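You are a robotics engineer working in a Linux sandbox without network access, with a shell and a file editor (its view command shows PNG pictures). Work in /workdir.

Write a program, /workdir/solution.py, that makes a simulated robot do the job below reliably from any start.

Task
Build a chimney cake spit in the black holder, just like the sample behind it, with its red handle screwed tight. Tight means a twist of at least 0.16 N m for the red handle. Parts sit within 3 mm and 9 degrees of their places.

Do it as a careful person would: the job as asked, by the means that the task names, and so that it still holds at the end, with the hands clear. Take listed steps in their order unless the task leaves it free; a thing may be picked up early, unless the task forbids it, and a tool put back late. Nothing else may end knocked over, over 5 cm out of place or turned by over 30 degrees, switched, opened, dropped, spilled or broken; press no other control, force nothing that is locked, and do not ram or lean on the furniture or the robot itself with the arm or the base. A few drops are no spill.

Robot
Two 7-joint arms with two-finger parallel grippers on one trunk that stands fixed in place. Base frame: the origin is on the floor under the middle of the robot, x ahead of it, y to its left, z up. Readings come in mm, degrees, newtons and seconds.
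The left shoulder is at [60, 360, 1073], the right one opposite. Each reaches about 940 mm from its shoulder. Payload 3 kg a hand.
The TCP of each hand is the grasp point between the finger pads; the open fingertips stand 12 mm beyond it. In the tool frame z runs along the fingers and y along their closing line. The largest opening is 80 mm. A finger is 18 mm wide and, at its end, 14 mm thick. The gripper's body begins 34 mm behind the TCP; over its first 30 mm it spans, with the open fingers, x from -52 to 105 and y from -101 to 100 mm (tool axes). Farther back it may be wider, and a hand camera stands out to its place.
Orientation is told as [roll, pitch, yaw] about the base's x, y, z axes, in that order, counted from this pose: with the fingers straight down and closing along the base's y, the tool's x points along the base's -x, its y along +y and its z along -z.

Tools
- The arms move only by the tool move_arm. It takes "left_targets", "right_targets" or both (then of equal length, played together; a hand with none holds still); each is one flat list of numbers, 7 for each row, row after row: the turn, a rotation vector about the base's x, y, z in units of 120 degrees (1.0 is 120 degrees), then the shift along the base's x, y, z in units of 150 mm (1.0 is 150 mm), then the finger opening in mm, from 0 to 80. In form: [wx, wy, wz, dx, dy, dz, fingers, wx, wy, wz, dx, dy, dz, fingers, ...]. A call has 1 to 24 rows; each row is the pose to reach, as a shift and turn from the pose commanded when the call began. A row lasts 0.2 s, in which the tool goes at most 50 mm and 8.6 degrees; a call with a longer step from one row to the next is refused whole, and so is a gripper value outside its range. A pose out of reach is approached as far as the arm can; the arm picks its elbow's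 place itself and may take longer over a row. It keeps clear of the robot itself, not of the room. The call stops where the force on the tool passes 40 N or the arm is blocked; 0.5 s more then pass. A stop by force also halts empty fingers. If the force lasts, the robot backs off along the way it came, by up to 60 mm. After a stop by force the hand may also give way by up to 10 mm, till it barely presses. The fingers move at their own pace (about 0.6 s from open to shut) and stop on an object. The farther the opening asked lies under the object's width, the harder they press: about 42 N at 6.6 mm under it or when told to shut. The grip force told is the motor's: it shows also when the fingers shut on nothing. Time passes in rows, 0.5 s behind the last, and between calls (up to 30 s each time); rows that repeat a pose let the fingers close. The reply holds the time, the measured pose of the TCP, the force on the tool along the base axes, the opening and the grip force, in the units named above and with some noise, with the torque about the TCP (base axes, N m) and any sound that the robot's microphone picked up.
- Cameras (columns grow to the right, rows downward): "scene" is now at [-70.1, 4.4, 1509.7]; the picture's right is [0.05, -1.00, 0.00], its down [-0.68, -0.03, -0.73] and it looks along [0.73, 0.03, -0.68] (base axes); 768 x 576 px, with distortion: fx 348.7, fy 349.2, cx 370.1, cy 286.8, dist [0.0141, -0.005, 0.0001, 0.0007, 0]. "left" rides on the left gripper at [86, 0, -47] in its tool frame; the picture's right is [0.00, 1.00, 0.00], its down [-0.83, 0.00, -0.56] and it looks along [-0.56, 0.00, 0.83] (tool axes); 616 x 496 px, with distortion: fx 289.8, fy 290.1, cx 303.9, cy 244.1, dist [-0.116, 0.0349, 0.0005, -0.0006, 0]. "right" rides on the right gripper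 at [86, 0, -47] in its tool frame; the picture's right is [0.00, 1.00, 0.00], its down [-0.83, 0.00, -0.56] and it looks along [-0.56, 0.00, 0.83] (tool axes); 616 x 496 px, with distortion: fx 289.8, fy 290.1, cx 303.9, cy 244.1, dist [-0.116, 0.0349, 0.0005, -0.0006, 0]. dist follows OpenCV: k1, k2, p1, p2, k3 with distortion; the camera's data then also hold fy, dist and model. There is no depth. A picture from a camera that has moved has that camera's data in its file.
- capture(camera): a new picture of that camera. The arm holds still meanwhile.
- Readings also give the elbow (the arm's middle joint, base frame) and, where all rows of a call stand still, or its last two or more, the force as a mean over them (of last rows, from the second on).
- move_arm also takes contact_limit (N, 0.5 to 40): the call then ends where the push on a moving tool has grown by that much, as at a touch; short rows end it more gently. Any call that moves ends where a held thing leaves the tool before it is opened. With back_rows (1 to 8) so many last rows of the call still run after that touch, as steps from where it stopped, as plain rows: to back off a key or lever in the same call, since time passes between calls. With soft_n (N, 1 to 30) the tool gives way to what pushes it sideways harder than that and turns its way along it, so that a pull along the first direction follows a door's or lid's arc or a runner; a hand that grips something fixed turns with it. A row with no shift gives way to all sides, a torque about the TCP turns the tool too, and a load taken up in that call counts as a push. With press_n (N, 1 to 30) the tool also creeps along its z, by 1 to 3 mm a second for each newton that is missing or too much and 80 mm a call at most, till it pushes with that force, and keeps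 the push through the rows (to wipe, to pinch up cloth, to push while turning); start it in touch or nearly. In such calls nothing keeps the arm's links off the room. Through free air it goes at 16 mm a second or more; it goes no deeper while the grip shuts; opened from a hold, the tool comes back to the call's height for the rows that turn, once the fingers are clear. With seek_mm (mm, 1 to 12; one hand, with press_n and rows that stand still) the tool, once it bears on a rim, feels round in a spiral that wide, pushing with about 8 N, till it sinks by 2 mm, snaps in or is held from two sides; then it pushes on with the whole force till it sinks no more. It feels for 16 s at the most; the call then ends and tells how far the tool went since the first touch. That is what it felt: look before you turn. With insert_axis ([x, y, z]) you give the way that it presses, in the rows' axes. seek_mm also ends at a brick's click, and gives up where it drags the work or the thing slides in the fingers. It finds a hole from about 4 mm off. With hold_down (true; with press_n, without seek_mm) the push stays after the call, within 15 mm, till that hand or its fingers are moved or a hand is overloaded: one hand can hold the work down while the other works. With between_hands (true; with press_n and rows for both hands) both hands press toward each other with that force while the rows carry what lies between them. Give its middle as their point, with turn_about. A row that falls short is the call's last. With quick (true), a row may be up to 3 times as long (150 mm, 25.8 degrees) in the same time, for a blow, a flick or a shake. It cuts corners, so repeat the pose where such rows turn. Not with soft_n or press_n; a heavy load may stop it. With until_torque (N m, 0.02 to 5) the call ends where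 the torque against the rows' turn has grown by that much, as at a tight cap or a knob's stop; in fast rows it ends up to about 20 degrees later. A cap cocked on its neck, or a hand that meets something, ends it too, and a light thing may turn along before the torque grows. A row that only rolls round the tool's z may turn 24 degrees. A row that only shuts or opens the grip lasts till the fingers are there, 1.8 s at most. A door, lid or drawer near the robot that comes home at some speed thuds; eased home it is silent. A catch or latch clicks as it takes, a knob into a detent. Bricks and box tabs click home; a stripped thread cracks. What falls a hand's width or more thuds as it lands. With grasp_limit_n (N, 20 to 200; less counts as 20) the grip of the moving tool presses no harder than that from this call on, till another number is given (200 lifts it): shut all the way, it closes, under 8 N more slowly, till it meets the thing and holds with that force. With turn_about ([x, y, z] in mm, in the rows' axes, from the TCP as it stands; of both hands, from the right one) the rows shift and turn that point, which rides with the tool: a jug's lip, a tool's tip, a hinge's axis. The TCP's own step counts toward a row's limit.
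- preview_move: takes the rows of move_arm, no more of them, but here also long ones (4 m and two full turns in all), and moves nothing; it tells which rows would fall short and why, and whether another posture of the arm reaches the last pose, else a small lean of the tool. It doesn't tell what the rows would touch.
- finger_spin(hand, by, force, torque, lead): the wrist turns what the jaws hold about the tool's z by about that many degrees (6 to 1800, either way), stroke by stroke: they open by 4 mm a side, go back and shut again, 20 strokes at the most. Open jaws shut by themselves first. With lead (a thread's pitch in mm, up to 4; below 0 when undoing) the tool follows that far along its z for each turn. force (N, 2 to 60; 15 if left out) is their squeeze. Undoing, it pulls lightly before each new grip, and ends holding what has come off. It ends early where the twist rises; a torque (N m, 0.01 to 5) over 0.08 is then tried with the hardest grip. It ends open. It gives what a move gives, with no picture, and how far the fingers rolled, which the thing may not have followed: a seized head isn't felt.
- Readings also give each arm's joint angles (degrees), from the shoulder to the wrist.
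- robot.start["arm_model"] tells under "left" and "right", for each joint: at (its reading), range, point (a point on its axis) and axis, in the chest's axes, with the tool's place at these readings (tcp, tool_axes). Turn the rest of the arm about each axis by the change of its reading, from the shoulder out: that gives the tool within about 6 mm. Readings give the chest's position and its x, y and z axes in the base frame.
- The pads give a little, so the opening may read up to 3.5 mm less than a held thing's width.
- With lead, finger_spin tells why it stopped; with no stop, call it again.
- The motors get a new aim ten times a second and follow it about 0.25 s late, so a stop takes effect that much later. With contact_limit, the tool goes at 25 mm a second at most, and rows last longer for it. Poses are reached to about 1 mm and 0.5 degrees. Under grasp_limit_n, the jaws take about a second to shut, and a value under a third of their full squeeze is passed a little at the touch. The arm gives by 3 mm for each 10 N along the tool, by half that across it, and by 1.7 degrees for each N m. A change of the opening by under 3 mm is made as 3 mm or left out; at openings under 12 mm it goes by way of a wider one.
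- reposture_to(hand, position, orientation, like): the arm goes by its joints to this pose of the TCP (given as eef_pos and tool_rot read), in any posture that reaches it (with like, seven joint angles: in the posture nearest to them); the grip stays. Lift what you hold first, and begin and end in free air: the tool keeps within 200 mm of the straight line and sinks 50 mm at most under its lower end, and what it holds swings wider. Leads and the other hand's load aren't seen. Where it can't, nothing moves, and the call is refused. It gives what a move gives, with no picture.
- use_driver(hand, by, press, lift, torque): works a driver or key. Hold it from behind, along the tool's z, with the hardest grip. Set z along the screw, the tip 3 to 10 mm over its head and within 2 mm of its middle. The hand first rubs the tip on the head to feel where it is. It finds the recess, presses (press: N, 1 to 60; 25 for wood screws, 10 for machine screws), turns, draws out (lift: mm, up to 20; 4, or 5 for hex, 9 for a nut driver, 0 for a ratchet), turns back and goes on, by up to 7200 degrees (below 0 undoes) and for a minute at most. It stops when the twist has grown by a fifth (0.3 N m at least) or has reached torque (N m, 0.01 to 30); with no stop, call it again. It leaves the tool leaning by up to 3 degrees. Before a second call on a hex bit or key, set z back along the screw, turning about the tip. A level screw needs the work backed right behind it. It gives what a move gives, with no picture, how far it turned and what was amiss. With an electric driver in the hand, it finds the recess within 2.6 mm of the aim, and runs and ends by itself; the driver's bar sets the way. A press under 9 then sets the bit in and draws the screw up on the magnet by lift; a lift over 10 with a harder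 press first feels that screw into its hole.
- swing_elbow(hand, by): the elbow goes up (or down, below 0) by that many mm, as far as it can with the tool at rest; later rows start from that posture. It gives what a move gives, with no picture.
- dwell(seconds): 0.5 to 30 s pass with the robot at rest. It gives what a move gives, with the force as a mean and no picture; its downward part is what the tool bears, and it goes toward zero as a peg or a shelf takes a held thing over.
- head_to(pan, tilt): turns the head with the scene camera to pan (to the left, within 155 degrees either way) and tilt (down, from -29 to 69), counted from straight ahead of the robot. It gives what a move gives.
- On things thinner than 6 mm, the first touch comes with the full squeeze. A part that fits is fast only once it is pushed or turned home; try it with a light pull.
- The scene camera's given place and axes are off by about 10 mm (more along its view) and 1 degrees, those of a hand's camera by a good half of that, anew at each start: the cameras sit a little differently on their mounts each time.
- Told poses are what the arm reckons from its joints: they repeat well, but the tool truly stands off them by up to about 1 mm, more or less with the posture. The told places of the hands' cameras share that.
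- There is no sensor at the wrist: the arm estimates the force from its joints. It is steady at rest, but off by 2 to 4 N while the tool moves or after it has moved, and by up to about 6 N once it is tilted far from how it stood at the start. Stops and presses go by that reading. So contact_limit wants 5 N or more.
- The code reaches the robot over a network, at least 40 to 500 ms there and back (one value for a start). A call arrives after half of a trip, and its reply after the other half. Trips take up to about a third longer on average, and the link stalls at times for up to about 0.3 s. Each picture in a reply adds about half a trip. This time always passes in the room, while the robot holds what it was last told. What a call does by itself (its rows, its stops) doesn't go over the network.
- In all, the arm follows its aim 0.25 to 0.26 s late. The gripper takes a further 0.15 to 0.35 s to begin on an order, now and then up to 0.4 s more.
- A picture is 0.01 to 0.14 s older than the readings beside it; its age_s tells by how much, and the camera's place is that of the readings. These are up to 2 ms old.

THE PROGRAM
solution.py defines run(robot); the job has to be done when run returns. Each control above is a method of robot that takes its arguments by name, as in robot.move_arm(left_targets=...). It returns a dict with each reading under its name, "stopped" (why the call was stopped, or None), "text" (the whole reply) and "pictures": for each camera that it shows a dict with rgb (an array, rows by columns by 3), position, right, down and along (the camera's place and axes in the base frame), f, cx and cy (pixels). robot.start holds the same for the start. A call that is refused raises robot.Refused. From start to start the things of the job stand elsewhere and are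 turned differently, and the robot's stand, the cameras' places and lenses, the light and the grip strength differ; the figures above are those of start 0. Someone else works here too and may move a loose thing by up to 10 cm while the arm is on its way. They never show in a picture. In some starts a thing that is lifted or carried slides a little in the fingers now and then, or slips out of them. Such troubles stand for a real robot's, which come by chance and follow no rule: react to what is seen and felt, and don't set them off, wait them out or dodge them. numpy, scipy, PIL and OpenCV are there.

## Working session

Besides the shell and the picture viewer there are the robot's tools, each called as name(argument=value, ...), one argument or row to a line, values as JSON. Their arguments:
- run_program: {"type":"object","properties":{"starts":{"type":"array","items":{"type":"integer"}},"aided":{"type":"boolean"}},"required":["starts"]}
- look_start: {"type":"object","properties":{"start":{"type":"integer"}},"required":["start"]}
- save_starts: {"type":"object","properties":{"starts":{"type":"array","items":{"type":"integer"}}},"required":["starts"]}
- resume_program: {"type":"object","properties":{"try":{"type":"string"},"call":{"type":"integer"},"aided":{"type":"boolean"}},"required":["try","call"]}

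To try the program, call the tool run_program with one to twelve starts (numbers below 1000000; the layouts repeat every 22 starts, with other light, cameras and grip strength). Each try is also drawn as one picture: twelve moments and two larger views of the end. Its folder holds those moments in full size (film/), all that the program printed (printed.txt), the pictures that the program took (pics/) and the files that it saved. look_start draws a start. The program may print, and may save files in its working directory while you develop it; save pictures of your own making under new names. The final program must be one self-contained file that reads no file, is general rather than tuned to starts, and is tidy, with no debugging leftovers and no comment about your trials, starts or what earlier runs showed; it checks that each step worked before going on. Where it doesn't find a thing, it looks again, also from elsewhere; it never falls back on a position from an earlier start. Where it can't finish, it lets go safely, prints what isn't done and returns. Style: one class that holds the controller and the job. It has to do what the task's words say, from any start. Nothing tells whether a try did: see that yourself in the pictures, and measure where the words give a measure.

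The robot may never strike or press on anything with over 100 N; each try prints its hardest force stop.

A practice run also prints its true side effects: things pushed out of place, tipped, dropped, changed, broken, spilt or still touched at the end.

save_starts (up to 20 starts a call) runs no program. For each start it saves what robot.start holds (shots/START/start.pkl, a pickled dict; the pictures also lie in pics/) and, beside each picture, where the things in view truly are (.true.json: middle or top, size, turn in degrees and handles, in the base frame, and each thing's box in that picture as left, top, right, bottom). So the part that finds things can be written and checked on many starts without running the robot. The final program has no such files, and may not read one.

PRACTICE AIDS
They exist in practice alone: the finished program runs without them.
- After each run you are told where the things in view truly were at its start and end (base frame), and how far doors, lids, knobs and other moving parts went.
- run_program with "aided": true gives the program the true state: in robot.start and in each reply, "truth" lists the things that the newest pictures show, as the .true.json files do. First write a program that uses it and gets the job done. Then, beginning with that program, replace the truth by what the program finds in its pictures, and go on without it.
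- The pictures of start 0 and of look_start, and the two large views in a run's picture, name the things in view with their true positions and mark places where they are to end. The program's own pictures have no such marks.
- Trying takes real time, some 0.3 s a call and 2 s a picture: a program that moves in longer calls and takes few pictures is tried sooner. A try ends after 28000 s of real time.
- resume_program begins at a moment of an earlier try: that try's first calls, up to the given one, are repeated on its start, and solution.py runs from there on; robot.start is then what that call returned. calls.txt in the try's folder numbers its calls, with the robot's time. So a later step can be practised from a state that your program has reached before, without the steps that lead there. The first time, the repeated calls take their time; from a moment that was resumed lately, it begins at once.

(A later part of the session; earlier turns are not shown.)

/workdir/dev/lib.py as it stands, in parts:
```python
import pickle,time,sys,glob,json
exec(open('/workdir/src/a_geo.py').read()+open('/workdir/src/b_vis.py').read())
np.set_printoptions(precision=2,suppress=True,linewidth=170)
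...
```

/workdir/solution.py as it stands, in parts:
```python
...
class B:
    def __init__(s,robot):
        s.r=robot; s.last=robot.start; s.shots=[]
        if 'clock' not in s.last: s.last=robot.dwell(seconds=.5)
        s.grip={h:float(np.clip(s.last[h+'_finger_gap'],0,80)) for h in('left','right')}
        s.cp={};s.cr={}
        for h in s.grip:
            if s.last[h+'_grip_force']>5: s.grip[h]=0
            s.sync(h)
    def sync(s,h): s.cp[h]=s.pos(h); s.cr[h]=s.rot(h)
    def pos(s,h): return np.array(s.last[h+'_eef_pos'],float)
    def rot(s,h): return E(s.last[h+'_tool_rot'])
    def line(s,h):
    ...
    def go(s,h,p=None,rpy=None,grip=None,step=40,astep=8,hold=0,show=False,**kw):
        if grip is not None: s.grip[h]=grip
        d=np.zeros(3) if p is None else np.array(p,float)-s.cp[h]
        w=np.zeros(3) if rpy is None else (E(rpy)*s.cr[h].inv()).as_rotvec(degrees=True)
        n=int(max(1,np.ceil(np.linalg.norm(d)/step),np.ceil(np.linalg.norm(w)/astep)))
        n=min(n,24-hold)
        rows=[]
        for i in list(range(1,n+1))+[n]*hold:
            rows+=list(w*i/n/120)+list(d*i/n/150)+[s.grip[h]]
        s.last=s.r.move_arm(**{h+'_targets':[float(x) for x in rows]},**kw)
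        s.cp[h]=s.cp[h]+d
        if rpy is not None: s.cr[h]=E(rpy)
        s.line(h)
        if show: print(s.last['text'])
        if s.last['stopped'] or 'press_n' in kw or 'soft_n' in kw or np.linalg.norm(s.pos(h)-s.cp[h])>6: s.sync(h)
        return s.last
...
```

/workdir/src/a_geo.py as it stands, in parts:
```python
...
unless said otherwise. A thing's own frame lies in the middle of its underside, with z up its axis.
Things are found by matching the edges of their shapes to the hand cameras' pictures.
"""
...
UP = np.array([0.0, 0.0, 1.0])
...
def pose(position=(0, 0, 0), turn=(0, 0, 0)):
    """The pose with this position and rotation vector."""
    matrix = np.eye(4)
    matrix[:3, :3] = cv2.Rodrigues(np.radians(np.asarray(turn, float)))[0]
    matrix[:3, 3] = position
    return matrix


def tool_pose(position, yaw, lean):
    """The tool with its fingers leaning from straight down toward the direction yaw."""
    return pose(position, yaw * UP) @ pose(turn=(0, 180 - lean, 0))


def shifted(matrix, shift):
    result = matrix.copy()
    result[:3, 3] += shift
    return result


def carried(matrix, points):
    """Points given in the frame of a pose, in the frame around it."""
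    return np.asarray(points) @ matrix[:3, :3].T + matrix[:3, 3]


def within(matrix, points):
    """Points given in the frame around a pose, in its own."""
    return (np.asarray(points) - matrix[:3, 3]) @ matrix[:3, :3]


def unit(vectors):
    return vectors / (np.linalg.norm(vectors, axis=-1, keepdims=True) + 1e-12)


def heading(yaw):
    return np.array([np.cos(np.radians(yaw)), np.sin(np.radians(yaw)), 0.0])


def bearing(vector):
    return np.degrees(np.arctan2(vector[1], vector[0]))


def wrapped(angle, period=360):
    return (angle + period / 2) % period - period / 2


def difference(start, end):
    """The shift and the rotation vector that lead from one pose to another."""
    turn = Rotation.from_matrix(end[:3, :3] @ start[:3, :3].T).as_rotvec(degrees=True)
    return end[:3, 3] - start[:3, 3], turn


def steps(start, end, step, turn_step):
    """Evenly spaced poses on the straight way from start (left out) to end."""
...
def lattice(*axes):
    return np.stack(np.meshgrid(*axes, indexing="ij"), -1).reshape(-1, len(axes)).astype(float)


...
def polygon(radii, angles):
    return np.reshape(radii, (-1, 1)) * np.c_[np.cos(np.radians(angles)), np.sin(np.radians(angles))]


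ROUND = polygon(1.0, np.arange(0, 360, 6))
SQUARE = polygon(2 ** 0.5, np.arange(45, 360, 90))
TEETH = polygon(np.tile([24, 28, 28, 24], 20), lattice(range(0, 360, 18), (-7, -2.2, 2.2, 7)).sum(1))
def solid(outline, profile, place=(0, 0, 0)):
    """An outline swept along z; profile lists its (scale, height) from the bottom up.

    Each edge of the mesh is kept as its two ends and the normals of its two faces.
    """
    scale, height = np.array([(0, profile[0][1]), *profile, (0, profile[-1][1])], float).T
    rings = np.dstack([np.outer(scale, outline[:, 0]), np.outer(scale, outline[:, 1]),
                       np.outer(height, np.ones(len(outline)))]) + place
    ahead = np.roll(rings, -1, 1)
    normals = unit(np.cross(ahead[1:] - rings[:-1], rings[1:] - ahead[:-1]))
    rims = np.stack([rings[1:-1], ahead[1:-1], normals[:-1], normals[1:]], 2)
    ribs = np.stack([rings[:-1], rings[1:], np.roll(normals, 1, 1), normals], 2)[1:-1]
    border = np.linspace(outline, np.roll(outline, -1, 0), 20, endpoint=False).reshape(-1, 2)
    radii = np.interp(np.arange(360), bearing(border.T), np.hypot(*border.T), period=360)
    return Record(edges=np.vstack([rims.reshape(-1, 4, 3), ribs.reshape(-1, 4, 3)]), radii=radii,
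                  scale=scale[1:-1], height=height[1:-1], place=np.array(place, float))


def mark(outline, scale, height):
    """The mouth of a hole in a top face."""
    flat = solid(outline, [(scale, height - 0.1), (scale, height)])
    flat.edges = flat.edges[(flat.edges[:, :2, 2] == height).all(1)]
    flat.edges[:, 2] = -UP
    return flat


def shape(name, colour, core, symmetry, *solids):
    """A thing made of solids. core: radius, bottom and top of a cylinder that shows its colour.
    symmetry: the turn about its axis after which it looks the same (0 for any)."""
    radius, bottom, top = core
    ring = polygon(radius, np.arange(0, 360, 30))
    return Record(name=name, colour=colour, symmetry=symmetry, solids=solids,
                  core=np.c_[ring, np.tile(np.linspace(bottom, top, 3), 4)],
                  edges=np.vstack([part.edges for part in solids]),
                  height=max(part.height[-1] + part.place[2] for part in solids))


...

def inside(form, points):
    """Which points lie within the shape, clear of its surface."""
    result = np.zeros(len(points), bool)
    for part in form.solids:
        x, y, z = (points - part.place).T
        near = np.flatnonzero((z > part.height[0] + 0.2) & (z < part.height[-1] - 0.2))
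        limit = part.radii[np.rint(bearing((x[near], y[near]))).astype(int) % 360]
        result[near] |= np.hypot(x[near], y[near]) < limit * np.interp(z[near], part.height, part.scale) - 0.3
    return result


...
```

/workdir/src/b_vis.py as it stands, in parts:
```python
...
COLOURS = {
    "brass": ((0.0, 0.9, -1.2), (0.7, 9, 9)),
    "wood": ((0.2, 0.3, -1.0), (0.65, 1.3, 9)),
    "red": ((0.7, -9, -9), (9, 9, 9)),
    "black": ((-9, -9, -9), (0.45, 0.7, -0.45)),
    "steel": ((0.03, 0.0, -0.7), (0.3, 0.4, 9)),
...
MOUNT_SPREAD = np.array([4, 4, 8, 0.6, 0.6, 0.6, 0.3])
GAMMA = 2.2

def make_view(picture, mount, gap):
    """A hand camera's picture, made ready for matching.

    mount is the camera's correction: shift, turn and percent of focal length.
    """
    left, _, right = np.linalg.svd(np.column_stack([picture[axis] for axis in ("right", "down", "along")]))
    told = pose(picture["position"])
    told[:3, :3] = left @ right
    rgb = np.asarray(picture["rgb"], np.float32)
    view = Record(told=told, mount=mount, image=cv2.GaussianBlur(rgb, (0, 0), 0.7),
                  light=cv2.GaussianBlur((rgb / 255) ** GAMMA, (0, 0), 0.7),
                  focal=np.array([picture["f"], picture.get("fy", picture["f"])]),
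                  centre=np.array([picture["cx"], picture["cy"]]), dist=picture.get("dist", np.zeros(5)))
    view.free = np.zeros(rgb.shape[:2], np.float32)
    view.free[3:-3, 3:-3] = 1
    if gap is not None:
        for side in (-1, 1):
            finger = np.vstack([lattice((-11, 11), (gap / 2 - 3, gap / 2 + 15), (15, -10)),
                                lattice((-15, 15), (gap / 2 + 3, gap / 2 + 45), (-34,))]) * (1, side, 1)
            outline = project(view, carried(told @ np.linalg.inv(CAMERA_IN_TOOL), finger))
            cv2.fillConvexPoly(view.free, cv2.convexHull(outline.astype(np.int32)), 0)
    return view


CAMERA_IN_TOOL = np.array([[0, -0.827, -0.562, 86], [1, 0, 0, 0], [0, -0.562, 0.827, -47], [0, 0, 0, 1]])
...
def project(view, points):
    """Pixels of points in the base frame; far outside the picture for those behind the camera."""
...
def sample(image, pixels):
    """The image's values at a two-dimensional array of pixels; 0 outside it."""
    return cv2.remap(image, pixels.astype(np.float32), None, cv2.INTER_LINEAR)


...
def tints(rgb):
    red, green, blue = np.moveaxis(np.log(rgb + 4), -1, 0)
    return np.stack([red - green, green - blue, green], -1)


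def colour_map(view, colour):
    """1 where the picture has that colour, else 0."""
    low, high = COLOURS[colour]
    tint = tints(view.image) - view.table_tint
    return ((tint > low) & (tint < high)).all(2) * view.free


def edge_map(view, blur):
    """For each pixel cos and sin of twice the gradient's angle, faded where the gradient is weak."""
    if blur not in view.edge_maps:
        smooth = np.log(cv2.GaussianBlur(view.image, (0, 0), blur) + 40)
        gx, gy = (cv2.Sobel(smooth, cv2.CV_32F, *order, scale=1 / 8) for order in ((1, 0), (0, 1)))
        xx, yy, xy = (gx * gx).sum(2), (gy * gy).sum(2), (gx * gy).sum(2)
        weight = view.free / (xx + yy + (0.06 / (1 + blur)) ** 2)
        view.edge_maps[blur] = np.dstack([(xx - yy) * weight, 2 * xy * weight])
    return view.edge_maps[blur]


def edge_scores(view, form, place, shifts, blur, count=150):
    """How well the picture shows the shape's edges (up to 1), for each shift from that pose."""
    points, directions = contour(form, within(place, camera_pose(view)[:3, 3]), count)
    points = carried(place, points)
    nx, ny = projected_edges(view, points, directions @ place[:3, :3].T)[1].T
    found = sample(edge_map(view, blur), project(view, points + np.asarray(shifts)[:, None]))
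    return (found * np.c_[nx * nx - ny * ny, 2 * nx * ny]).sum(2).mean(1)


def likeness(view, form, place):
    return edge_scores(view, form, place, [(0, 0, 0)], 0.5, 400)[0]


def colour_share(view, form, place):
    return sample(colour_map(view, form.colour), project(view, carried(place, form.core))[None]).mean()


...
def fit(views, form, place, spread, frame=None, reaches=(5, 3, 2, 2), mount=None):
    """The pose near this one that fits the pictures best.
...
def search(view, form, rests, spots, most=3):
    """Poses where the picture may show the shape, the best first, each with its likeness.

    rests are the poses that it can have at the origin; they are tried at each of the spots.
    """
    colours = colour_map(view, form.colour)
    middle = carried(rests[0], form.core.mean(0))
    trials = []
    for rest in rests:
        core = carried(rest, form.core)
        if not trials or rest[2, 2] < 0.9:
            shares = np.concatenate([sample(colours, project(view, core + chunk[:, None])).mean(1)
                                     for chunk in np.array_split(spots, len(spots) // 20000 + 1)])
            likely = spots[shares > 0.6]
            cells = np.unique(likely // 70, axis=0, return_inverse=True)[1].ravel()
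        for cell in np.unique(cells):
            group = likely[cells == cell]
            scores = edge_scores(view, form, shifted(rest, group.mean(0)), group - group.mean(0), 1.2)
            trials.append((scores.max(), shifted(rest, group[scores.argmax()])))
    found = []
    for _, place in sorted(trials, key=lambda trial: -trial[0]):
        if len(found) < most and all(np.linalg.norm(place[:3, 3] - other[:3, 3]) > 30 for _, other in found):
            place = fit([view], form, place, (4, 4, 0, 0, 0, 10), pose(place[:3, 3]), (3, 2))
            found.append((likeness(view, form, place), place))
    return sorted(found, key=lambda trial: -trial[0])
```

```bash
cd /workdir && python3 - <<'E'
s=open('src/a_geo.py').read()
i=s.index('def shape(name'); j=s.index('def inside(')
s=s[:i]+'''def shape(name, colour, core, symmetry, solids, least=0.5):
    """A thing made of solids.

    core: radius, bottom and top of a cylinder in it that shows its colour from all sides.
    symmetry: the turn about its axis after which it looks the same (0 for any turn).
    least: the likeness from which a picture is taken to show it.
    """
    radius, bottom, top = core
    edges = np.vstack([part.edges for part in solids])
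    cloud = np.linspace(edges[:, 0], edges[:, 1], 30).reshape(-1, 3)
    return Record(name=name, colour=colour, symmetry=symmetry, solids=solids, least=least, edges=edges,
                  core=np.c_[polygon(radius, np.arange(0, 360, 30)), np.tile(np.linspace(bottom, top, 3), 4)],
                  cloud=cloud[np.unique(cloud // (7, 7, 5), axis=0, return_index=True)[1]], height=cloud[:, 2].max())


def raised(form, height):
    return [solid(part.outline, part.profile, part.place + height * UP) for part in form.solids if not part.flat]


COG = shape("brass cog", "brass", (17, 4, 10), 90,
            [solid(TEETH, [(1, 0), (1, 10)]), solid(ROUND, [(12.5, 10), (12.5, 18)]), mouth(5.4, 18)], least=0.2)
ROLLER = shape("wooden roller", "wood", (18, 6, 58), 90,
               [solid(ROUND, [(23.8, 0), (25, 1.2), (25, 60.8), (23.8, 62)]), mouth(5.4, 62)])
DISC = shape("guard disc", "steel", (22, 1, 3), 90,
             [solid(ROUND, [(29, 0), (29, 3), (12.5, 3), (12.5, 14)]), mouth(5.4, 14)])
HANDLE = shape("red handle", "red", (8, 26, 68), 0,
               [solid(ROUND, [(12, 0), (12, 16), (11.3, 16), (13.4, 22), (14.8, 35), (15, 50), (14.8, 65),
                              (12.7, 73), (9.5, 75)])])
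SPINDLE = shape("square spindle", "steel", (9, 26, 29), 90,
                [solid(SQUARE, [(5, 0), (5, 194), (3.1, 199)]), solid(ROUND, [(13, 25), (13, 30)]),
                 solid(ROUND, [(3.8, 199), (3.8, 215)])], least=0.3)
BLOCK = shape("spindle block", "wood", (33, 10, 29), 90, [solid(SQUARE, [(40, 0), (40, 30)])])
HOLDER = shape("black holder", "black", (17, 5, 32), 180,
               [solid(SQUARE, [(22, 4), (22, 34)]), mouth(5.5, 34),
                solid(SQUARE * (30, 40), [(1, 0), (1, 4)]), solid(SQUARE * (12, 62), [(1, 0), (1, 3)]),
                *(solid(ROUND, [(4.7, 3), (4.7, 5.5)], (0, y, 0)) for y in (-52, 52))])

STUB = 25  # the spindle's end below its collar
COLLAR_TOP = 30
STACK = [COG, ROLLER, DISC, ROLLER, DISC, HANDLE]
SEATS = COLLAR_TOP + np.cumsum([0] + [form.height for form in STACK[:-1]]) + (0, 0, 0, 0, 0, 1)  # along the spindle

SAMPLE = shape("sample spit", "wood", (18, 75, 120), 0,
               [part for form, seat in zip(STACK[1:], SEATS[1:]) for part in raised(form, seat + 17)], least=0.3)
SAMPLE.cloud = np.vstack([SAMPLE.cloud] + [np.c_[radius * ROUND, np.full(len(ROUND), height)]
                                           for radius, height in ((30, 55), (50, 50), (70, 50), (86, 30), (86, 10))])


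'''+s[j:]
s=s.replace('''def mark(outline, scale, height):
    """The mouth of a hole in a top face."""
    flat = solid(outline, [(scale, height - 0.1), (scale, height)])
    flat.edges = flat.edges[(flat.edges[:, :2, 2] == height).all(1)]
    flat.edges[:, 2] = -UP
    return flat''','''def mouth(half_width, height):
    """The mouth of a square hole in a top face."""
    rim = solid(SQUARE, [(half_width, height - 0.1), (half_width, height)])
    rim.edges = rim.edges[(rim.edges[:, :2, 2] == height).all(1)]
    rim.edges[:, 2] = -UP
    rim.flat = True
    return rim''')
s=s.replace("scale=scale[1:-1], height=height[1:-1], place=np.array(place, float))","scale=scale[1:-1], height=height[1:-1], place=np.array(place, float),\n                  outline=outline, profile=profile, flat=False)")
open('src/a_geo.py','w').write(s)
s=open('src/b_vis.py').read()
s=s.replace("GAMMA = 2.2","GAMMA = 1.8")
s=s.replace("view = Record(told=told, mount=mount,","view = Record(told=told, mount=mount, edge_maps={}, colour_maps={},")
s=s.replace('''    low, high = COLOURS[colour]
    tint = tints(view.image) - view.table_tint
    return ((tint > low) & (tint < high)).all(2) * view.free
''','''    if colour not in view.colour_maps:
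        low, high = COLOURS[colour]
        tint = tints(view.image) - view.table_tint
        view.colour_maps[colour] = ((tint > low) & (tint < high)).all(2) * view.free
    return view.colour_maps[colour]
''')
s=s.replace("view.edge_maps[blur] = np.dstack([(xx - yy) * weight, 2 * xy * weight])","view.edge_maps[blur] = np.dstack([(xx - yy) * weight, 2 * xy * weight, view.free])")
s=s.replace("    return (found * np.c_[nx * nx - ny * ny, 2 * nx * ny]).sum(2).mean(1)\n","    total = found[..., 0] @ (nx * nx - ny * ny) + found[..., 1] @ (2 * nx * ny)\n    return total / np.maximum(found[..., 2].sum(1), 0.6 * len(points))\n")
s=s.replace("    middle = carried(rests[0], form.core.mean(0))\n","")
s+='''
def upright(form):
    """The poses that the shape can have when it stands at the origin."""
    return [pose(turn=yaw * UP) for yaw in range(0, form.symmetry or 1, 6)]


def in_sight(view, form, place):
    """The share of the shape that lies in the picture and isn't hidden by the fingers."""
    return sample(view.free, project(view, carried(place, form.cloud))[None]).mean()


def with_bore(view, form, place):
    """The pose turned about its axis so that the square hole is as the picture shows it."""
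    hole = Record(solids=[], edges=form.solids[-1].edges)
    turned = max((place @ pose(turn=yaw * UP) for yaw in range(-45, 45, 5)), key=lambda p: likeness(view, hole, p))
    turned = fit([view], hole, turned, (1, 1, 0, 0, 0, 10), reaches=(2, 2))
    return shifted(turned, place[:3, 3] - turned[:3, 3])

'''
open('src/b_vis.py','w').write(s)
E
cat > src/c_job.py <<'E'

# ------------------------------------------------------------------------------------------ robot

SIDES = {"left": 1, "right": -1}
TABLE_GUESS = 740  # a usual table height; the true one is measured at the holder
REACH = 712  # from the shoulder to the wrist
GUIDE_LEAN = 58  # leaning this far, the hand passes down beside the spindle

# How each part is held: heights of the TCP over its underside and leans (the best first),
# the fingers' opening on the way and the part's width.
GRIPS = {
    SPINDLE.name: Record(heights=(115, 130), leans=(56,), opening=40, width=10),
    COG.name: Record(heights=(25.5,), leans=(20, 10, 30), opening=45, width=25),
    DISC.name: Record(heights=(18.3,), leans=(20, 10, 28), opening=45, width=25),
    ROLLER.name: Record(heights=(54,), leans=(35, 25, 15, 43, 49), opening=72, width=50),
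    HANDLE.name: Record(heights=(50,), leans=(25, 15, 35, 45), opening=52, width=30),
}


def hand_boxes(opening):
    """The hand as boxes in the tool frame: their middles and half sizes."""
    inner = opening / 2
    boxes = [((-19, 19), (-101, 101), (-50, -34)), ((-32, 32), (-101, 101), (-110, -50)),
             ((-52, 100), (-30, 30), (-85, -48)), ((100, 111), (-30, 30), (-85, -64)),
             ((-46, 46), (-46, 46), (-160, -110)), ((-60, 60), (-60, 60), (-260, -160))]
    for side in (-1, 1):
        boxes += [((-9, 9), (side * inner, side * (inner + 14)), (-10, 12)),
                  ((-12, 12), (side * inner, side * (inner + 35)), (-34, -10))]
    boxes = np.array(boxes, float)
    return boxes.mean(2), np.ptp(boxes, axis=2) / 2


def shoulder(hand):
    return np.array([60.0, 360.0 * SIDES[hand], 1073.0])


def outward(hand, place):
    """The direction from the shoulder to a pose."""
    return bearing(place[:3, 3] - shoulder(hand))


def spare_reach(hand, tool):
    x, y, z = within(tool, shoulder(hand))
    return REACH - np.hypot(np.hypot(x, y) - 88, z + 207)


class SpitBuilder:
    """The controller and the job. A step that goes wrong raises RuntimeError and is tried again."""

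    def __init__(self, robot):
        self.robot = robot
        self.reading = robot.start
        self.aim = {hand: self.tool(hand) for hand in SIDES}
        self.opening = {hand: 80.0 for hand in SIDES}
        self.mount = {hand: np.zeros(7) for hand in SIDES}
        self.table_tint = {}
        self.table = TABLE_GUESS
        self.holder = {}  # as each hand measures it
        self.things = []  # what is known to stand on the table
        self.built = []  # what is in its place on the holder: (shape, height along the spindle)
        self.hand = None  # the hand at work; the other one is parked
        self.held = None

    # --- moving

    def tool(self, hand=None):
        hand = hand or self.hand
        turn = Rotation.from_euler("xyz", self.reading[hand + "_tool_rot"], degrees=True).as_rotvec(degrees=True)
        return pose(self.reading[hand + "_eef_pos"], turn) @ pose(turn=(0, 180, 0))

    def gap(self):
        return self.reading[self.hand + "_finger_gap"]

    def play(self, way, **options):
        """Sends the poses as rows. Returns why the robot stopped, or None."""
        hand = self.hand
        for first in range(0, len(way), 21):
            rows = []
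            for place in way[first:first + 21]:
                shift, turn = difference(self.aim[hand], place)
                rows += [*turn / 120, *shift / 150, self.opening[hand]]
            self.reading = self.robot.move_arm(**{hand + "_targets": [float(value) for value in rows]}, **options)
            self.aim[hand] = place
            if self.reading["stopped"]:
                self.aim[hand] = self.tool()
                return self.reading["stopped"]
        return None

    def move(self, *goals, step=40, turn_step=8, settle=0, **options):
        """Goes through free air by these poses."""
        way = [self.aim[self.hand]]
        for goal in goals:
            way += steps(way[-1], goal, step, turn_step)
        stopped = self.play(way[1:] + way[-1:] * settle, **options)
        if stopped:
            raise RuntimeError(stopped)
        if np.linalg.norm(difference(self.tool(), way[-1])[0]) > 8:
            self.play(steps(way[-1], self.tool(), 40, 8))
            raise RuntimeError("the arm fell short")

    def move_exactly(self, goal):
        for _ in range(3):
            self.move(goal, settle=3)
            if np.linalg.norm(difference(self.tool(), goal)[0][:2]) < 0.45:
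                break
            self.aim[self.hand] = self.tool()

    def feel(self, goal, step=5, limit=8):
        """Goes straight toward a pose until something is touched. Returns the way that was left."""
        start = self.aim[self.hand]
        stopped = self.play(steps(start, goal, step, 2), contact_limit=limit)
        if not stopped:
            return 0.0
        if "changed" not in stopped:
            raise RuntimeError(stopped)
        direction = unit(difference(start, goal)[0])
        left = difference(self.tool(), goal)[0] @ direction
        self.aim[self.hand] = shifted(goal, -left * direction)
        return left

    def set_fingers(self, opening, force=200):
        self.opening[self.hand] = opening
        self.play([self.aim[self.hand]], grasp_limit_n=force)

    def use(self, hand):
        """Parks the other hand, and goes on with this one."""
        if self.hand not in (None, hand):
            self.park()
        self.hand = hand

    def park(self):
        self.travel(tool_pose((440, 470 * SIDES[self.hand], self.table + 330), 0, 0))

    def raise_elbow(self):
        """Brings the arm back into its upright posture, with the tool where it is."""
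        joints = self.reading[self.hand + "_joint angles"]
        if abs(joints[2]) > 15:
            inward = -SIDES[self.hand] * outward(self.hand, self.tool())
            self.reading = self.robot.reposture_to(
                hand=self.hand, position=list(self.reading[self.hand + "_eef_pos"]),
                orientation=list(self.reading[self.hand + "_tool_rot"]), like=[inward, 0, 0, 125, 0, 60, inward])
            self.aim[self.hand] = self.tool()

    # --- keeping clear

    def spindle_place(self, hand=None):
        return (self.holder.get(hand or self.hand)) @ pose((0, 0, HOLDER.height - STUB))

    def obstacles(self, without=None, spit=True):
        """Points on all that the hand must not hit."""
        clouds = [carried(thing.place, thing.form.cloud) for thing in self.things if thing is not without]
        if spit:
            clouds += [carried(shifted(self.spindle_place(), seat * UP), form.cloud) for form, seat in self.built]
        return np.vstack([np.zeros((1, 3))] + clouds)

    def clearance(self, tool, opening, cloud, held=None):
        """The least distance of the hand, and of what it holds, from the points."""
        middles, halves = hand_boxes(opening)
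        local = within(tool, cloud)
        local = local[(abs(local - (25, 0, -124)) < (135, 150, 185)).all(1)]
        beyond = abs(local[:, None] - middles) - halves
        least = (np.linalg.norm(np.maximum(beyond, 0), axis=2) + np.minimum(beyond.max(2), 0)).min(initial=50)
        if held:
            x, y, z = within(tool @ held.in_tool, cloud).T
            radial = np.hypot(x, y) - held.form.cloud[:, 0].max()
            least = min(least, np.maximum(radial, np.maximum(-z, z - held.form.height)).min())
        return least

    def headroom(self, tool):
        """How far the hand's body and camera stand over the table."""
        middles, halves = (boxes[:6] for boxes in hand_boxes(0))
        return (carried(tool, middles)[:, 2] - halves @ abs(tool[2, :3])).min() - self.table

    def travel(self, goal, settle=0):
        """Goes to a pose by the shortest of some simple routes that keeps clear of everything."""
        hand, start, cloud = self.hand, self.aim[self.hand], self.obstacles()
        opening = self.gap() if self.held else max(self.opening[hand], self.gap())

        def margin(tool):
            return min(self.clearance(tool, opening, cloud, self.held), 30 + 5 * spare_reach(hand, tool))

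        def length(route):
            return np.linalg.norm(np.diff([place[:3, 3] for place in [start] + route], axis=0), axis=1).sum()

        routes = [[goal]]
        for level, back in itertools.product((0, 150, 220, 290, 360), (0, 70, 150)):
            first, second = (shifted(end, max(self.table + level - end[2, 3], 0) * UP - back * heading(outward(hand, end)))
                             for end in (start, goal))
            routes += [[first, goal], [second, goal], [first, second, goal]]
        best, best_lack = None, np.inf
        for route in sorted(routes, key=length):
            way = [place for ends in zip([start] + route, route) for place in steps(*ends, 20, 8)]
            ramp = 3 * np.arange(len(way))
            wanted = np.minimum(28, np.minimum(margin(start) + ramp, margin(goal) + ramp[::-1]) - 1)
            lack = 0
            for place, least in zip(way, wanted):
                lack = max(lack, least - margin(place))
                if lack >= best_lack:
                    break
            if lack < best_lack:
                best, best_lack = route, lack
            if lack <= 0:
                break
        if best_lack > 20:
            raise RuntimeError("there is no clear way")
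        self.move(*best, settle=settle)

    # --- looking

    def look(self):
        hand = self.hand
        view = make_view(self.robot.capture(camera=hand)["pictures"][hand], self.mount[hand],
                         None if self.held else self.gap())
        if hand not in self.table_tint:
            pixels = project(view, self.table_spots(10))[None]
            self.table_tint[hand] = np.median(tints(sample(view.image, pixels)[sample(view.free, pixels) > 0.99]), 0)
        view.table_tint = self.table_tint[hand]
        return view

    def table_spots(self, spacing):
        return lattice(np.arange(520, 1120, spacing), np.arange(-480, 480, spacing), [self.table])

    def viewpoint(self, target, distance, yaw, lean):
        """The tool's pose from which the camera looks straight at a point; farther off where that isn't clear."""
        tool, cloud = tool_pose(target, yaw, lean), self.obstacles()
        for extra in range(0, 200, 20):
            place = tool @ pose(-carried(CAMERA_IN_TOOL, (0, 0, distance + extra)))
            if self.clearance(place, 80, cloud) > 30 and spare_reach(self.hand, place) > 0:
                break
        return place

    def known(self, form):
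        return [thing for thing in self.things if thing.form is form]

    def take_stock(self, view):
        """Brings the list of things on the table up to date with what this picture shows."""
        spots = self.table_spots(3)
        spots = spots[np.concatenate([sample(view.free, project(view, chunk + 20 * UP)[None])[0] > 0
                                      for chunk in np.array_split(spots, 4)])]
        for form in (HOLDER, SAMPLE, BLOCK, COG, ROLLER, DISC, HANDLE):
            count = max(sum(part is form for part in STACK), 1) - sum(part is form for part, _ in self.built)
            if count == 0 or (form is HOLDER and self.holder):
                continue
            found = [Record(form=form, place=place) for score, place in search(view, form, upright(form), spots, count + 1)
                     if score > form.least and (form is SAMPLE or in_sight(view, form, place) > 0.9)]
            kept = [thing for thing in self.known(form)
                    if all(np.linalg.norm(thing.place[:2, 3] - new.place[:2, 3]) > 45 for new in found)
                    and (form is SAMPLE or form is HOLDER or in_sight(view, form, thing.place) < 0.95
                         or colour_share(view, form, thing.place) > 0.3)]
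            self.things = [thing for thing in self.things if thing.form is not form] + (found + kept)[:count]
        self.things = [thing for thing in self.things if thing.form is not SPINDLE]
        if not self.built:
            self.things += [Record(form=SPINDLE, place=block.place @ pose((0, 0, BLOCK.height - STUB)))
                            for block in self.known(BLOCK)]

    def survey(self, hand, x=610, y=160, yaw=0):
        """Looks over the table from above."""
        self.use(hand)
        self.opening[hand] = 80.0
        self.travel(tool_pose((x, y * SIDES[hand], self.table + 320), yaw * SIDES[hand], 8), settle=2)
        self.take_stock(self.look())
        self.raise_elbow()

    def find(self, form):
        """Makes sure that such a thing is known to stand on the table."""
        for spot in ((610, 160, 0), (660, 330, -25), (560, 60, 30), (700, 120, 0)):
            for hand in sorted(SIDES, key=lambda name: name != self.hand):
                if self.known(form):
                    return
                self.survey(hand, *spot)
        if not self.known(form):
            raise RuntimeError(f"the {form.name} is not to be seen")

    def calibrate(self):
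        """Measures the holder, and the place of the hand's camera, from several sides."""
        hand, side = self.hand, SIDES[self.hand]
        holder = self.known(HOLDER)[0]
        views = []
        for distance, yaw, lean in ((260, 0, 0), (160, 45, 0), (150, -20, 28), (160, -65, 0)):
            self.travel(self.viewpoint(holder.place[:3, 3] + 30 * UP, distance, yaw * side, lean), settle=3)
            views.append(self.look())
            holder.place = fit(views, HOLDER, holder.place, (10, 10, 10, 0, 0, 5), reaches=(20, 14, 10, 6, 3, 2, 2),
                               mount=self.mount[hand])
        if min(likeness(view, HOLDER, holder.place) for view in views) < 0.35:
            raise RuntimeError("the holder could not be measured")
        self.holder[hand] = holder.place
        self.table = np.mean([place[2, 3] for place in self.holder.values()])

    def sense_grip(self):
        """Measures how the part lies in the fingers; they leave it free to slide and to tip only."""
        held, tool, view = self.held, self.tool(), self.look()
        if abs(self.gap() - GRIPS[held.form.name].width) > 4:
            raise RuntimeError(f"the {held.form.name} has left the fingers")
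        slides = lattice(np.arange(-9, 10), [0], np.arange(-9, 10))
        trials = []
        for tip in np.arange(-16, 17, 2):
            place = tool @ pose(turn=(0, tip, 0)) @ held.in_tool
            scores = edge_scores(view, held.form, place, slides @ tool[:3, :3].T, 1.2, 300)
            scores -= 0.003 * np.linalg.norm(slides, axis=1) + 0.001 * abs(tip)
            trials.append((scores.max(), shifted(place, tool[:3, :3] @ slides[scores.argmax()])))
        starts = [tool @ held.in_tool] + [place for _, place in sorted(trials, key=lambda trial: -trial[0])[:3]]
        fits = [fit([view], held.form, place, (2, 0.3, 2, 0.3, 3, 0.3), tool, (4, 3, 2)) for place in starts]
        place = max(fits, key=lambda trial: likeness(view, held.form, trial))
        held.in_tool = np.linalg.inv(tool) @ place
        return likeness(view, held.form, place)

    def height_on_spit(self, form, seat):
        """Looks at a part's seat. Returns how far over it the part is seen, or None if it isn't there."""
        place = shifted(self.spindle_place(), seat * UP)
        self.opening[self.hand] = 80.0
        self.travel(self.viewpoint(place[:3, 3] + min(form.height / 2, 60) * UP, 190, outward(self.hand, place), 28), settle=2)
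        view = self.look()
        lifts = np.outer(np.arange(-4, 9, 0.5), UP)
        place = shifted(place, lifts[edge_scores(view, form, place, lifts, 1.2, 300).argmax()])
        place = fit([view], form, place, (0.7, 0.7, 3, 0, 0, 5 * (form is COG)), reaches=(3, 2))
        if likeness(view, form, place) < form.least:
            return None
        return place[2, 3] - self.spindle_place()[2, 3] - seat

    # --- planning

    def strain(self, hand, tools, opening, cloud):
        """The cost of these poses: it grows as they come near things or near the end of the arm's reach."""
        reach = min(spare_reach(hand, tool) for tool in tools)
        twist = SIDES[hand] * wrapped(bearing(tools[0][:, 1]) - 90 - outward(hand, tools[0]))
        if reach < 0 or not -135 < twist < 100:
            return np.inf
        room = min(self.clearance(tool, opening, cloud) for tool in tools)
        if room < 4:
            return np.inf
        return 120 / room + 40 / (reach + 10) + (twist / 70) ** 2

    @staticmethod
    def approach(form, grasp):
        """The poses that lead to a grasp: where the part is looked at, and where the last straight way begins."""
        yaw = bearing(grasp[:, 1]) - 90
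        if form is SPINDLE:
            return tool_pose(grasp[:3, 3] - 80 * heading(yaw) + 25 * UP, yaw, 30), shifted(grasp, -40 * heading(yaw))
        return shifted(grasp, 55 * UP - 60 * grasp[:3, 2]), shifted(grasp, (50 if form is HANDLE else 30) * UP)

    def placing(self, hand, form, seat, yaw, grip):
        """The poses that a plan must allow for on the spit: over its top and at the end of the way down."""
        spindle = self.spindle_place(hand) @ pose(turn=yaw * UP)
        top = STUB if form is SPINDLE else SPINDLE.height
        tools = [shifted(spindle, (top + 20) * UP) @ grip, shifted(spindle, seat * UP) @ grip]
        if form is not SPINDLE and seat + grip[2, 3] < SPINDLE.height - 22:
            tools[1] = spindle @ tool_pose((seat + grip[2, 3]) * UP, 0, GUIDE_LEAN)
        return tools

    def plan(self, form, seat):
        """Chooses the thing, the hand and the grip, and the side from which the hand will stand at the spit."""
        spec = GRIPS[form.name]
        yaws = np.arange(0, 360, 90 if form is SPINDLE else 10)
        matching = (yaws[:, None] - yaws) % (form.symmetry or 1) == 0
        best = Record(cost=np.inf)
        for thing, hand in itertools.product(self.known(form), SIDES):
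            around, beside = self.obstacles(thing), self.obstacles(thing, spit=False)
            for rank, (height, lean) in enumerate(itertools.product(spec.heights, spec.leans)):
                grasps = [thing.place @ tool_pose(height * UP, yaw, lean) for yaw in yaws]
                picks = np.array([self.strain(hand, [grasp, *self.approach(form, grasp)], spec.opening, around)
                                  for grasp in grasps])
                if picks.min() >= best.cost:
                    continue
                places = []
                for yaw in yaws:
                    over, low = self.placing(hand, form, seat, yaw, tool_pose(height * UP, 0, lean))
                    cost = self.strain(hand, [over, low], spec.opening, beside)
                    if form is not SPINDLE:
                        cost = min(cost, 20 + self.strain(hand, [over], spec.opening, beside))
                    twist = wrapped(bearing(over[:, 1]) - 90 - outward(hand, over))
                    places.append(cost + (twist / 35) ** 2 if abs(twist) < 70 else np.inf)
                costs = np.where(matching, picks[:, None] + places, np.inf) + 0.7 * rank + 2 * (hand != self.hand)
                pick, place = np.unravel_index(costs.argmin(), costs.shape)
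                if costs.min() < best.cost:
                    best = Record(cost=costs.min(), thing=thing, hand=hand, turn=yaws[place] - yaws[pick],
                                  grip=tool_pose(height * UP, yaws[pick], lean))
        if best.cost == np.inf:
            raise RuntimeError(f"no hand can get at the {form.name}")
        return best

    # --- handling

    def close_look(self, thing):
        """The exact pose of a thing that the hand stands over; None if it is no longer there."""
        view, form, place = self.look(), thing.form, thing.place
        self.take_stock(view)
        for now in self.known(form):
            if np.linalg.norm(now.place[:2, 3] - place[:2, 3]) < 10:
                if form is SPINDLE:
                    place = place @ pose(turn=wrapped(bearing(now.place[:, 0]) - bearing(place[:, 0]), 90) * UP)
                place = fit([view], form, shifted(place, now.place[:3, 3] - place[:3, 3]), (1, 1, 0, 0, 0, 0), reaches=(3, 2))
                if form.solids[-1].flat:
                    place = fit([view], form, with_bore(view, form, place), (1, 1, 0, 0, 0, 0), reaches=(3, 2))
                now.place = place
                return now if np.linalg.norm(difference(thing.place, place)[1]) < 12 else None
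        return None

    def pick(self, form, seat):
        """Takes such a part from the table and lifts it."""
        spec = GRIPS[form.name]
        for _ in range(5):
            self.find(form)
            plan = self.plan(form, seat)
            self.use(plan.hand)
            self.opening[self.hand] = spec.opening
            self.travel(self.approach(form, plan.thing.place @ plan.grip)[0], settle=3)
            thing = self.close_look(plan.thing)
            if thing:
                break
        else:
            raise RuntimeError(f"the {form.name} is not where it was seen")
        grasp = thing.place @ plan.grip
        hover, near = self.approach(form, grasp)
        self.move(near, settle=1)
        if self.feel(grasp) > 2:
            self.move(near, hover)
            raise RuntimeError(f"the hand met something on its way to the {form.name}")
        self.set_fingers(0)
        if abs(self.gap() - spec.width) > 4:
            self.set_fingers(spec.opening)
            self.move(near, hover)
            raise RuntimeError(f"the fingers missed the {form.name}")
        self.things = [other for other in self.things if other is not thing]
        self.held = Record(form=form, in_tool=np.linalg.inv(self.tool()) @ thing.place, home=thing.place, turn=plan.turn)
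        if form is SPINDLE:
            self.move(shifted(grasp, 40 * UP), step=8)
        else:
            self.move(near, hover, step=25)

    def holding_at(self, height, offset=(0, 0, 0)):
        """The tool's pose that puts the held part at this height on the spindle's axis."""
        place = self.spindle_place() @ pose(height * UP, self.held.turn * UP)
        return shifted(place, offset) @ np.linalg.inv(self.held.in_tool)

    def engage(self, rim, pitch):
        """Brings the held part over its counterpart and feels for the way in, on a grid of that pitch.

        rim is the part's height when the two just touch. Returns the offset at which it went in.
        """
        self.travel(self.holding_at(rim + 22), settle=3)
        ahead = heading(bearing(self.aim[self.hand][:, 1]) - 90)
        grid = sorted(lattice(range(-4, 5), range(-2, 3)), key=lambda cell: np.hypot(cell[0], 1.6 * cell[1]))
        for count, cell in enumerate(grid[:27]):
            offset = pitch * (cell[0] * ahead + cell[1] * np.cross(UP, ahead))
            if count % 9 == 0:
                self.sense_grip()
                self.move(self.holding_at(rim + 10, offset))
            self.move_exactly(self.holding_at(rim + 3, offset))
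            if self.feel(self.holding_at(rim - 6, offset), step=1, limit=6) < 2:
                return offset
            self.move(self.holding_at(rim + 3, offset))
        raise RuntimeError(f"the {self.held.form.name} did not go on")

    def slide_down(self, height, offset):
        """Lowers the engaged part to that height, turning it to and fro where its square catches."""
        turn = self.held.turn
        for twist in (0, 6, -6, 14, -14, 24, -24, 36, -36):
            self.held.turn = turn + twist
            goal = self.holding_at(height, offset)
            if twist:
                self.move(shifted(self.aim[self.hand], 4 * UP))
                self.move(shifted(goal, (self.aim[self.hand][2, 3] - goal[2, 3]) * UP), turn_step=4)
            if self.feel(goal, step=3) < 3:
                return
        raise RuntimeError(f"the {self.held.form.name} is stuck")

    def release(self):
        """Lets go, and backs off along the fingers."""
        self.set_fingers(GRIPS[self.held.form.name].opening)
        self.held = None
        self.move(self.aim[self.hand] @ pose((0, 0, -65)), step=20)

    def set_spindle(self):
        self.pick(SPINDLE, 0)
        self.slide_down(-1, self.engage(STUB, 0.9))
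        self.built.append((SPINDLE, 0))
        self.release()

    def thread(self, form, seat):
        """Puts a part on the spindle and guides it down to its seat."""
        self.pick(form, seat)
        offset = self.engage(SPINDLE.height, 2.0)
        grip_height = np.linalg.inv(self.held.in_tool)[2, 3]
        height = max(SPINDLE.height - 22 - grip_height, seat - 1)
        self.slide_down(height, offset)
        if height > seat:
            # The spindle keeps the part level while the lightly shut pads swivel on it.
            tool = self.aim[self.hand]
            pivot = pose(within(tool, tool[:3, 3] - (0 if form is ROLLER else 9) * UP))
            swivel = GUIDE_LEAN - np.degrees(np.arccos(-tool[2, 2]))
            self.move(tool @ pivot @ pose(turn=(0, -swivel, 0)) @ np.linalg.inv(pivot), turn_step=3, grasp_limit_n=20)
            tool, cloud, depth = self.aim[self.hand], self.obstacles(spit=False), 0
            while depth < height - seat + 2:
                lower = shifted(tool, -(depth + 2) * UP)
                if self.headroom(lower) < 3 or self.clearance(lower, GRIPS[form.name].opening, cloud) < 6:
                    break
                depth += 2
            self.feel(shifted(tool, -depth * UP))
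        self.built.append((form, seat))
        self.release()

    def set_handle(self, seat):
        self.pick(HANDLE, seat)
        offset = self.engage(SPINDLE.height, 3.0)
        self.feel(self.holding_at(seat + 3, offset), step=1, limit=6)
        self.move(shifted(self.aim[self.hand], UP))
        self.built.append((HANDLE, seat))
        self.release()

    def roll(self, angle, turn_step=20, sink=0.0, **options):
        start = self.aim[self.hand]
        return self.play(steps(start, start @ pose(sink * UP, angle * UP), 40, turn_step), **options)

    def screw(self, seat):
        """Turns the handle home from above, stroke by stroke, and tries the twist."""
        spindle = self.spindle_place()
        middle = tool_pose(spindle[:3, 3] + (seat + 53) * UP, outward(self.hand, spindle), 1.5)
        first = middle @ pose(turn=-90 * UP)
        self.opening[self.hand] = 52.0
        leaning = tool_pose(middle[:3, 3], outward(self.hand, spindle), 25)
        self.travel(leaning @ pose((0, 0, -65)))
        self.move(leaning, middle, step=20)
        self.roll(-90)
        for stroke in range(14):
            self.move_exactly(shifted(first, -min(0.5 * stroke, 4) * UP))
            self.set_fingers(0, 25)
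            if abs(self.gap() - GRIPS[HANDLE.name].width) > 4:
                raise RuntimeError("the handle is not between the fingers")
            home = self.roll(170, sink=0.5, until_torque=0.25)
            if home:
                self.set_fingers(52)
                self.roll(-wrapped(difference(self.aim[self.hand], middle)[1][2]))
                self.move_exactly(shifted(middle, -min(0.5 * stroke, 4) * UP))
                self.set_fingers(0, 36)
                if self.roll(40, turn_step=2, until_torque=0.4):
                    self.roll(-6, turn_step=2)
                    self.set_fingers(52)
                    self.move(middle, leaning, leaning @ pose((0, 0, -65)), step=20)
                    return
            self.set_fingers(52)
            self.roll(-wrapped(difference(self.aim[self.hand], first)[1][2]))
        raise RuntimeError("the handle does not get tight")

    def prepare(self):
        for hand in ("right", "left"):
            self.use(hand)
        self.survey("left")
        self.survey("right")
        for hand in ("left", "right"):
            self.use(hand)
            self.find(HOLDER)
            self.calibrate()
            self.survey(hand)

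    def build(self):
        self.prepare()
        self.set_spindle()
        self.height_on_spit(SPINDLE, 0)
        for form, seat in zip(STACK, SEATS):
            if form is HANDLE:
                self.set_handle(seat)
            else:
                self.thread(form, seat)
            self.height_on_spit(form, seat)
            self.survey(self.hand)
        self.screw(SEATS[-1])
        self.height_on_spit(HANDLE, SEATS[-1])
        self.park()


def run(robot):
    SpitBuilder(robot).build()
E
cat > dev/hook.py <<'E'


# ---- dev hook
import pickle, traceback
np.set_printoptions(precision=1, suppress=True, linewidth=200)
class Dev(SpitBuilder):
    shots=[]; log=[]; tag=[]; truth=[]
    def say(s,*a):
        s.log.append('%6.1f '%s.reading.get('clock',0)+' '*len(s.tag)+' '.join(str(x) for x in a))
    def look(s):
        cap=s.robot.capture; got={}
        class R:
            def __getattr__(_,k): return getattr(rob,k)
            def capture(_,**k): got.update(cap(**k)); return got
        rob=s.robot; s.robot=R()
        try: v=SpitBuilder.look(s)
        finally: s.robot=rob
        p=dict(got['pictures'][s.hand]); p['rgb']=cv2.imencode('.png',p['rgb'])[1]
        s.truth=got.get('truth') or []
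        s.shots.append(dict(tag=list(s.tag),hand=s.hand,pic=p,truth=s.truth,tool=s.tool(),gap=s.gap(),mount=s.mount[s.hand],tint=v.table_tint,table=s.table,
            held=s.held and (s.held.form.name,s.held.in_tool.copy()),holder=s.holder,built=[(f.name,z) for f,z in s.built]))
        s.say('pic',len(s.shots)-1)
        return v
    def err(s,form,place):
        c=carried(place,(0,0,form.height/2))
        T=[t for t in s.truth if t['name']==form.name]
        if not T: return '%s at %s'%(form.name[:4],place[:3,3])
        t=min(T,key=lambda t:np.linalg.norm(c-t['centre']))
        return '%s at %s err %s yaw %.0f tilt %.0f/%s'%(form.name[:4],place[:3,3],c-t['centre'],wrapped(bearing(place[:,0])-t['yaw'],90) if form.symmetry else 0,np.degrees(np.arccos(min(1,place[2,2]))),t['tilt'])
def short(a):
    if isinstance(a,Record): return getattr(a,'name',None) or (a.form.name if hasattr(a,'form') else 'rec')
    if isinstance(a,np.ndarray) and a.shape==(4,4): return '%s y%.0f l%.0f'%(a[:3,3],wrapped(bearing(a[:,1])-90),np.degrees(np.arccos(np.clip(-a[2,2],-1,1))))
    if isinstance(a,float): return '%.2f'%a
    return str(a)[:150]
def wrap(name):
    f=getattr(SpitBuilder,name)
    def g(s,*a,**k):
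        before=s.held and s.held.in_tool.copy()
        if name not in QUIET: s.say(name,s.hand,*map(short,a))
        s.tag.append(name+':'+','.join(map(short,a[:2])) if name not in QUIET else name)
        try: r=f(s,*a,**k)
        except RuntimeError as e:
            if not hasattr(e,'seen'): e.seen=1; s.say('!! ERROR',str(e)[:200],'in','>'.join(t.split(',')[0][:22] for t in s.tag))
            raise
        finally: s.tag.pop()
        if name=='play':
            x=[l for l in s.reading['text'].split('\n') if not l.startswith(('left','right','chest','head','clock','stop'))]
            if x: s.say('!! text',x)
            if r: s.say('stop',r[:120],short(s.tool()),s.reading[s.hand+'_ft_force'],s.reading[s.hand+'_moment'])
        elif name=='sense_grip':
            d=s.held.in_tool@np.linalg.inv(before)
            s.say('!! slid' if np.linalg.norm(d[:3,3])>2 or abs(d[0,2])>.05 else '  ->',short(r),'slide',*difference(np.eye(4),d),s.err(s.held.form,s.tool()@s.held.in_tool))
        elif name=='close_look': s.say('  ->' if r else '!! moved',r and s.err(r.form,r.place))
        elif name=='take_stock': s.say('  stock',*['%s%s'%(t.form.name[:4],t.place[:2,3].round().astype(int)) for t in s.things])
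        elif name=='calibrate': s.say('  ->',s.holder[s.hand][:3,3],s.mount[s.hand])
        elif name=='plan': s.say('  ->',r.hand,'cost %.1f'%r.cost,short(r.thing.place@r.grip),'turn',r.turn)
        elif r is not None or name=='height_on_spit': s.say('  ->',name,short(r))
        return r
    setattr(Dev,name,g)
QUIET=('play','take_stock')
for n in 'play travel feel take_stock survey calibrate sense_grip height_on_spit plan close_look pick engage slide_down release set_spindle thread set_handle screw set_down stand_up recover hand_over'.split():
    if hasattr(SpitBuilder,n): wrap(n)
def run(robot):
    d=Dev(robot)
    try: d.build()
    except Exception: d.say('!! CRASH',traceback.format_exc()[-700:])
    open('log.txt','w').write('\n'.join(d.log)+'\n'); pickle.dump(d.shots,open('shots.pkl','wb'))
    print('\n'.join([l[:260] if 'CRASH' not in l else l for l in d.log if '!!' in l][:12]))
    print('clock',d.reading['clock'],'feels',sum(' feel ' in l and '->' not in l for l in d.log))
E
cat > mk.sh <<'E'
#!/bin/sh
cd /workdir; cat src/a_geo.py src/b_vis.py src/c_job.py > solution.py
[ "$1" = final ] || cat dev/hook.py >> solution.py
python3 -c "import solution"
E
chmod +x mk.sh; ./mk.sh
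```

```text
(no output)
```

run_program(
  starts=[0],
  aided=true,
)

```text
start 0: the program ran to its end; ended at 127 s after 66 calls; force stops 0; side effects: none; picture: runs/019_start0/film.png
truly, at the start (base frame, mm): square spindle middle [877.0, -105.0, 852.0], turned -75.0 degrees; brass cog middle [677.0, 128.0, 749.0], turned -91.0 degrees; wooden roller middle [776.0, 144.0, 771.0], turned -106.0 degrees; guard disc middle [723.0, -177.0, 747.0], turned -41.0 degrees; wooden roller middle [803.0, 225.0, 771.0], turned -124.0 degrees; guard disc middle [708.0, 265.0, 747.0], turned -126.0 degrees; red handle middle [645.0, -254.0, 777.0], turned -97.0 degrees
truly, at the end (base frame, mm): square spindle middle [770.0, 0.0, 856.0], turned -88.0 degrees; brass cog middle [770.0, 0.0, 788.0], turned -85.0 degrees; wooden roller middle [776.0, 144.0, 771.0], turned -106.0 degrees; guard disc middle [723.0, -177.0, 747.0], turned -41.0 degrees; wooden roller middle [803.0, 225.0, 771.0], turned -124.0 degrees; guard disc middle [708.0, 265.0, 747.0], turned -126.0 degrees; red handle middle [645.0, -254.0, 777.0], turned -97.0 degrees; spindle block middle [877.0, -105.0, 755.0], turned -75.0 degrees; sample spit middle [1060.0, 100.0, 886.0], turned -121.0 degrees
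  90.2   !! moved None
 127.4   !! ERROR the arm fell short in thread:brass cog>release:
 127.4 !! CRASH tion.py", line 1045, in run
    try: d.build()
         ~~~~~~~^^
  File "solution.py", line 971, in build
    self.thread(form, seat)
    ~~~~~~~~~~~^^^^^^^^^^^^
  File "solution.py", line 1021, in g
    try: r=f(s,*a,**k)
           ~^^^^^^^^^^
  File "solution.py", line 908, in thread
    self.release()
    ~~~~~~~~~~~~^^
  File "solution.py", line 1021, in g
    try: r=f(s,*a,**k)
           ~^^^^^^^^^^
  File "solution.py", line 879, in release
    self.move(self.aim[self.hand] @ pose((0, 0, -65)), step=20)
    ~~~~~~~~~^^^^^^^^^^^^^^^^^^^^^^^^^^^^^^^^^^^^^^^^^^^^^^^^^^
  File "solution.py", line 507, in move
    raise RuntimeError("the arm fell short")
RuntimeError: the arm fell short

clock 127.4 feels 7
```

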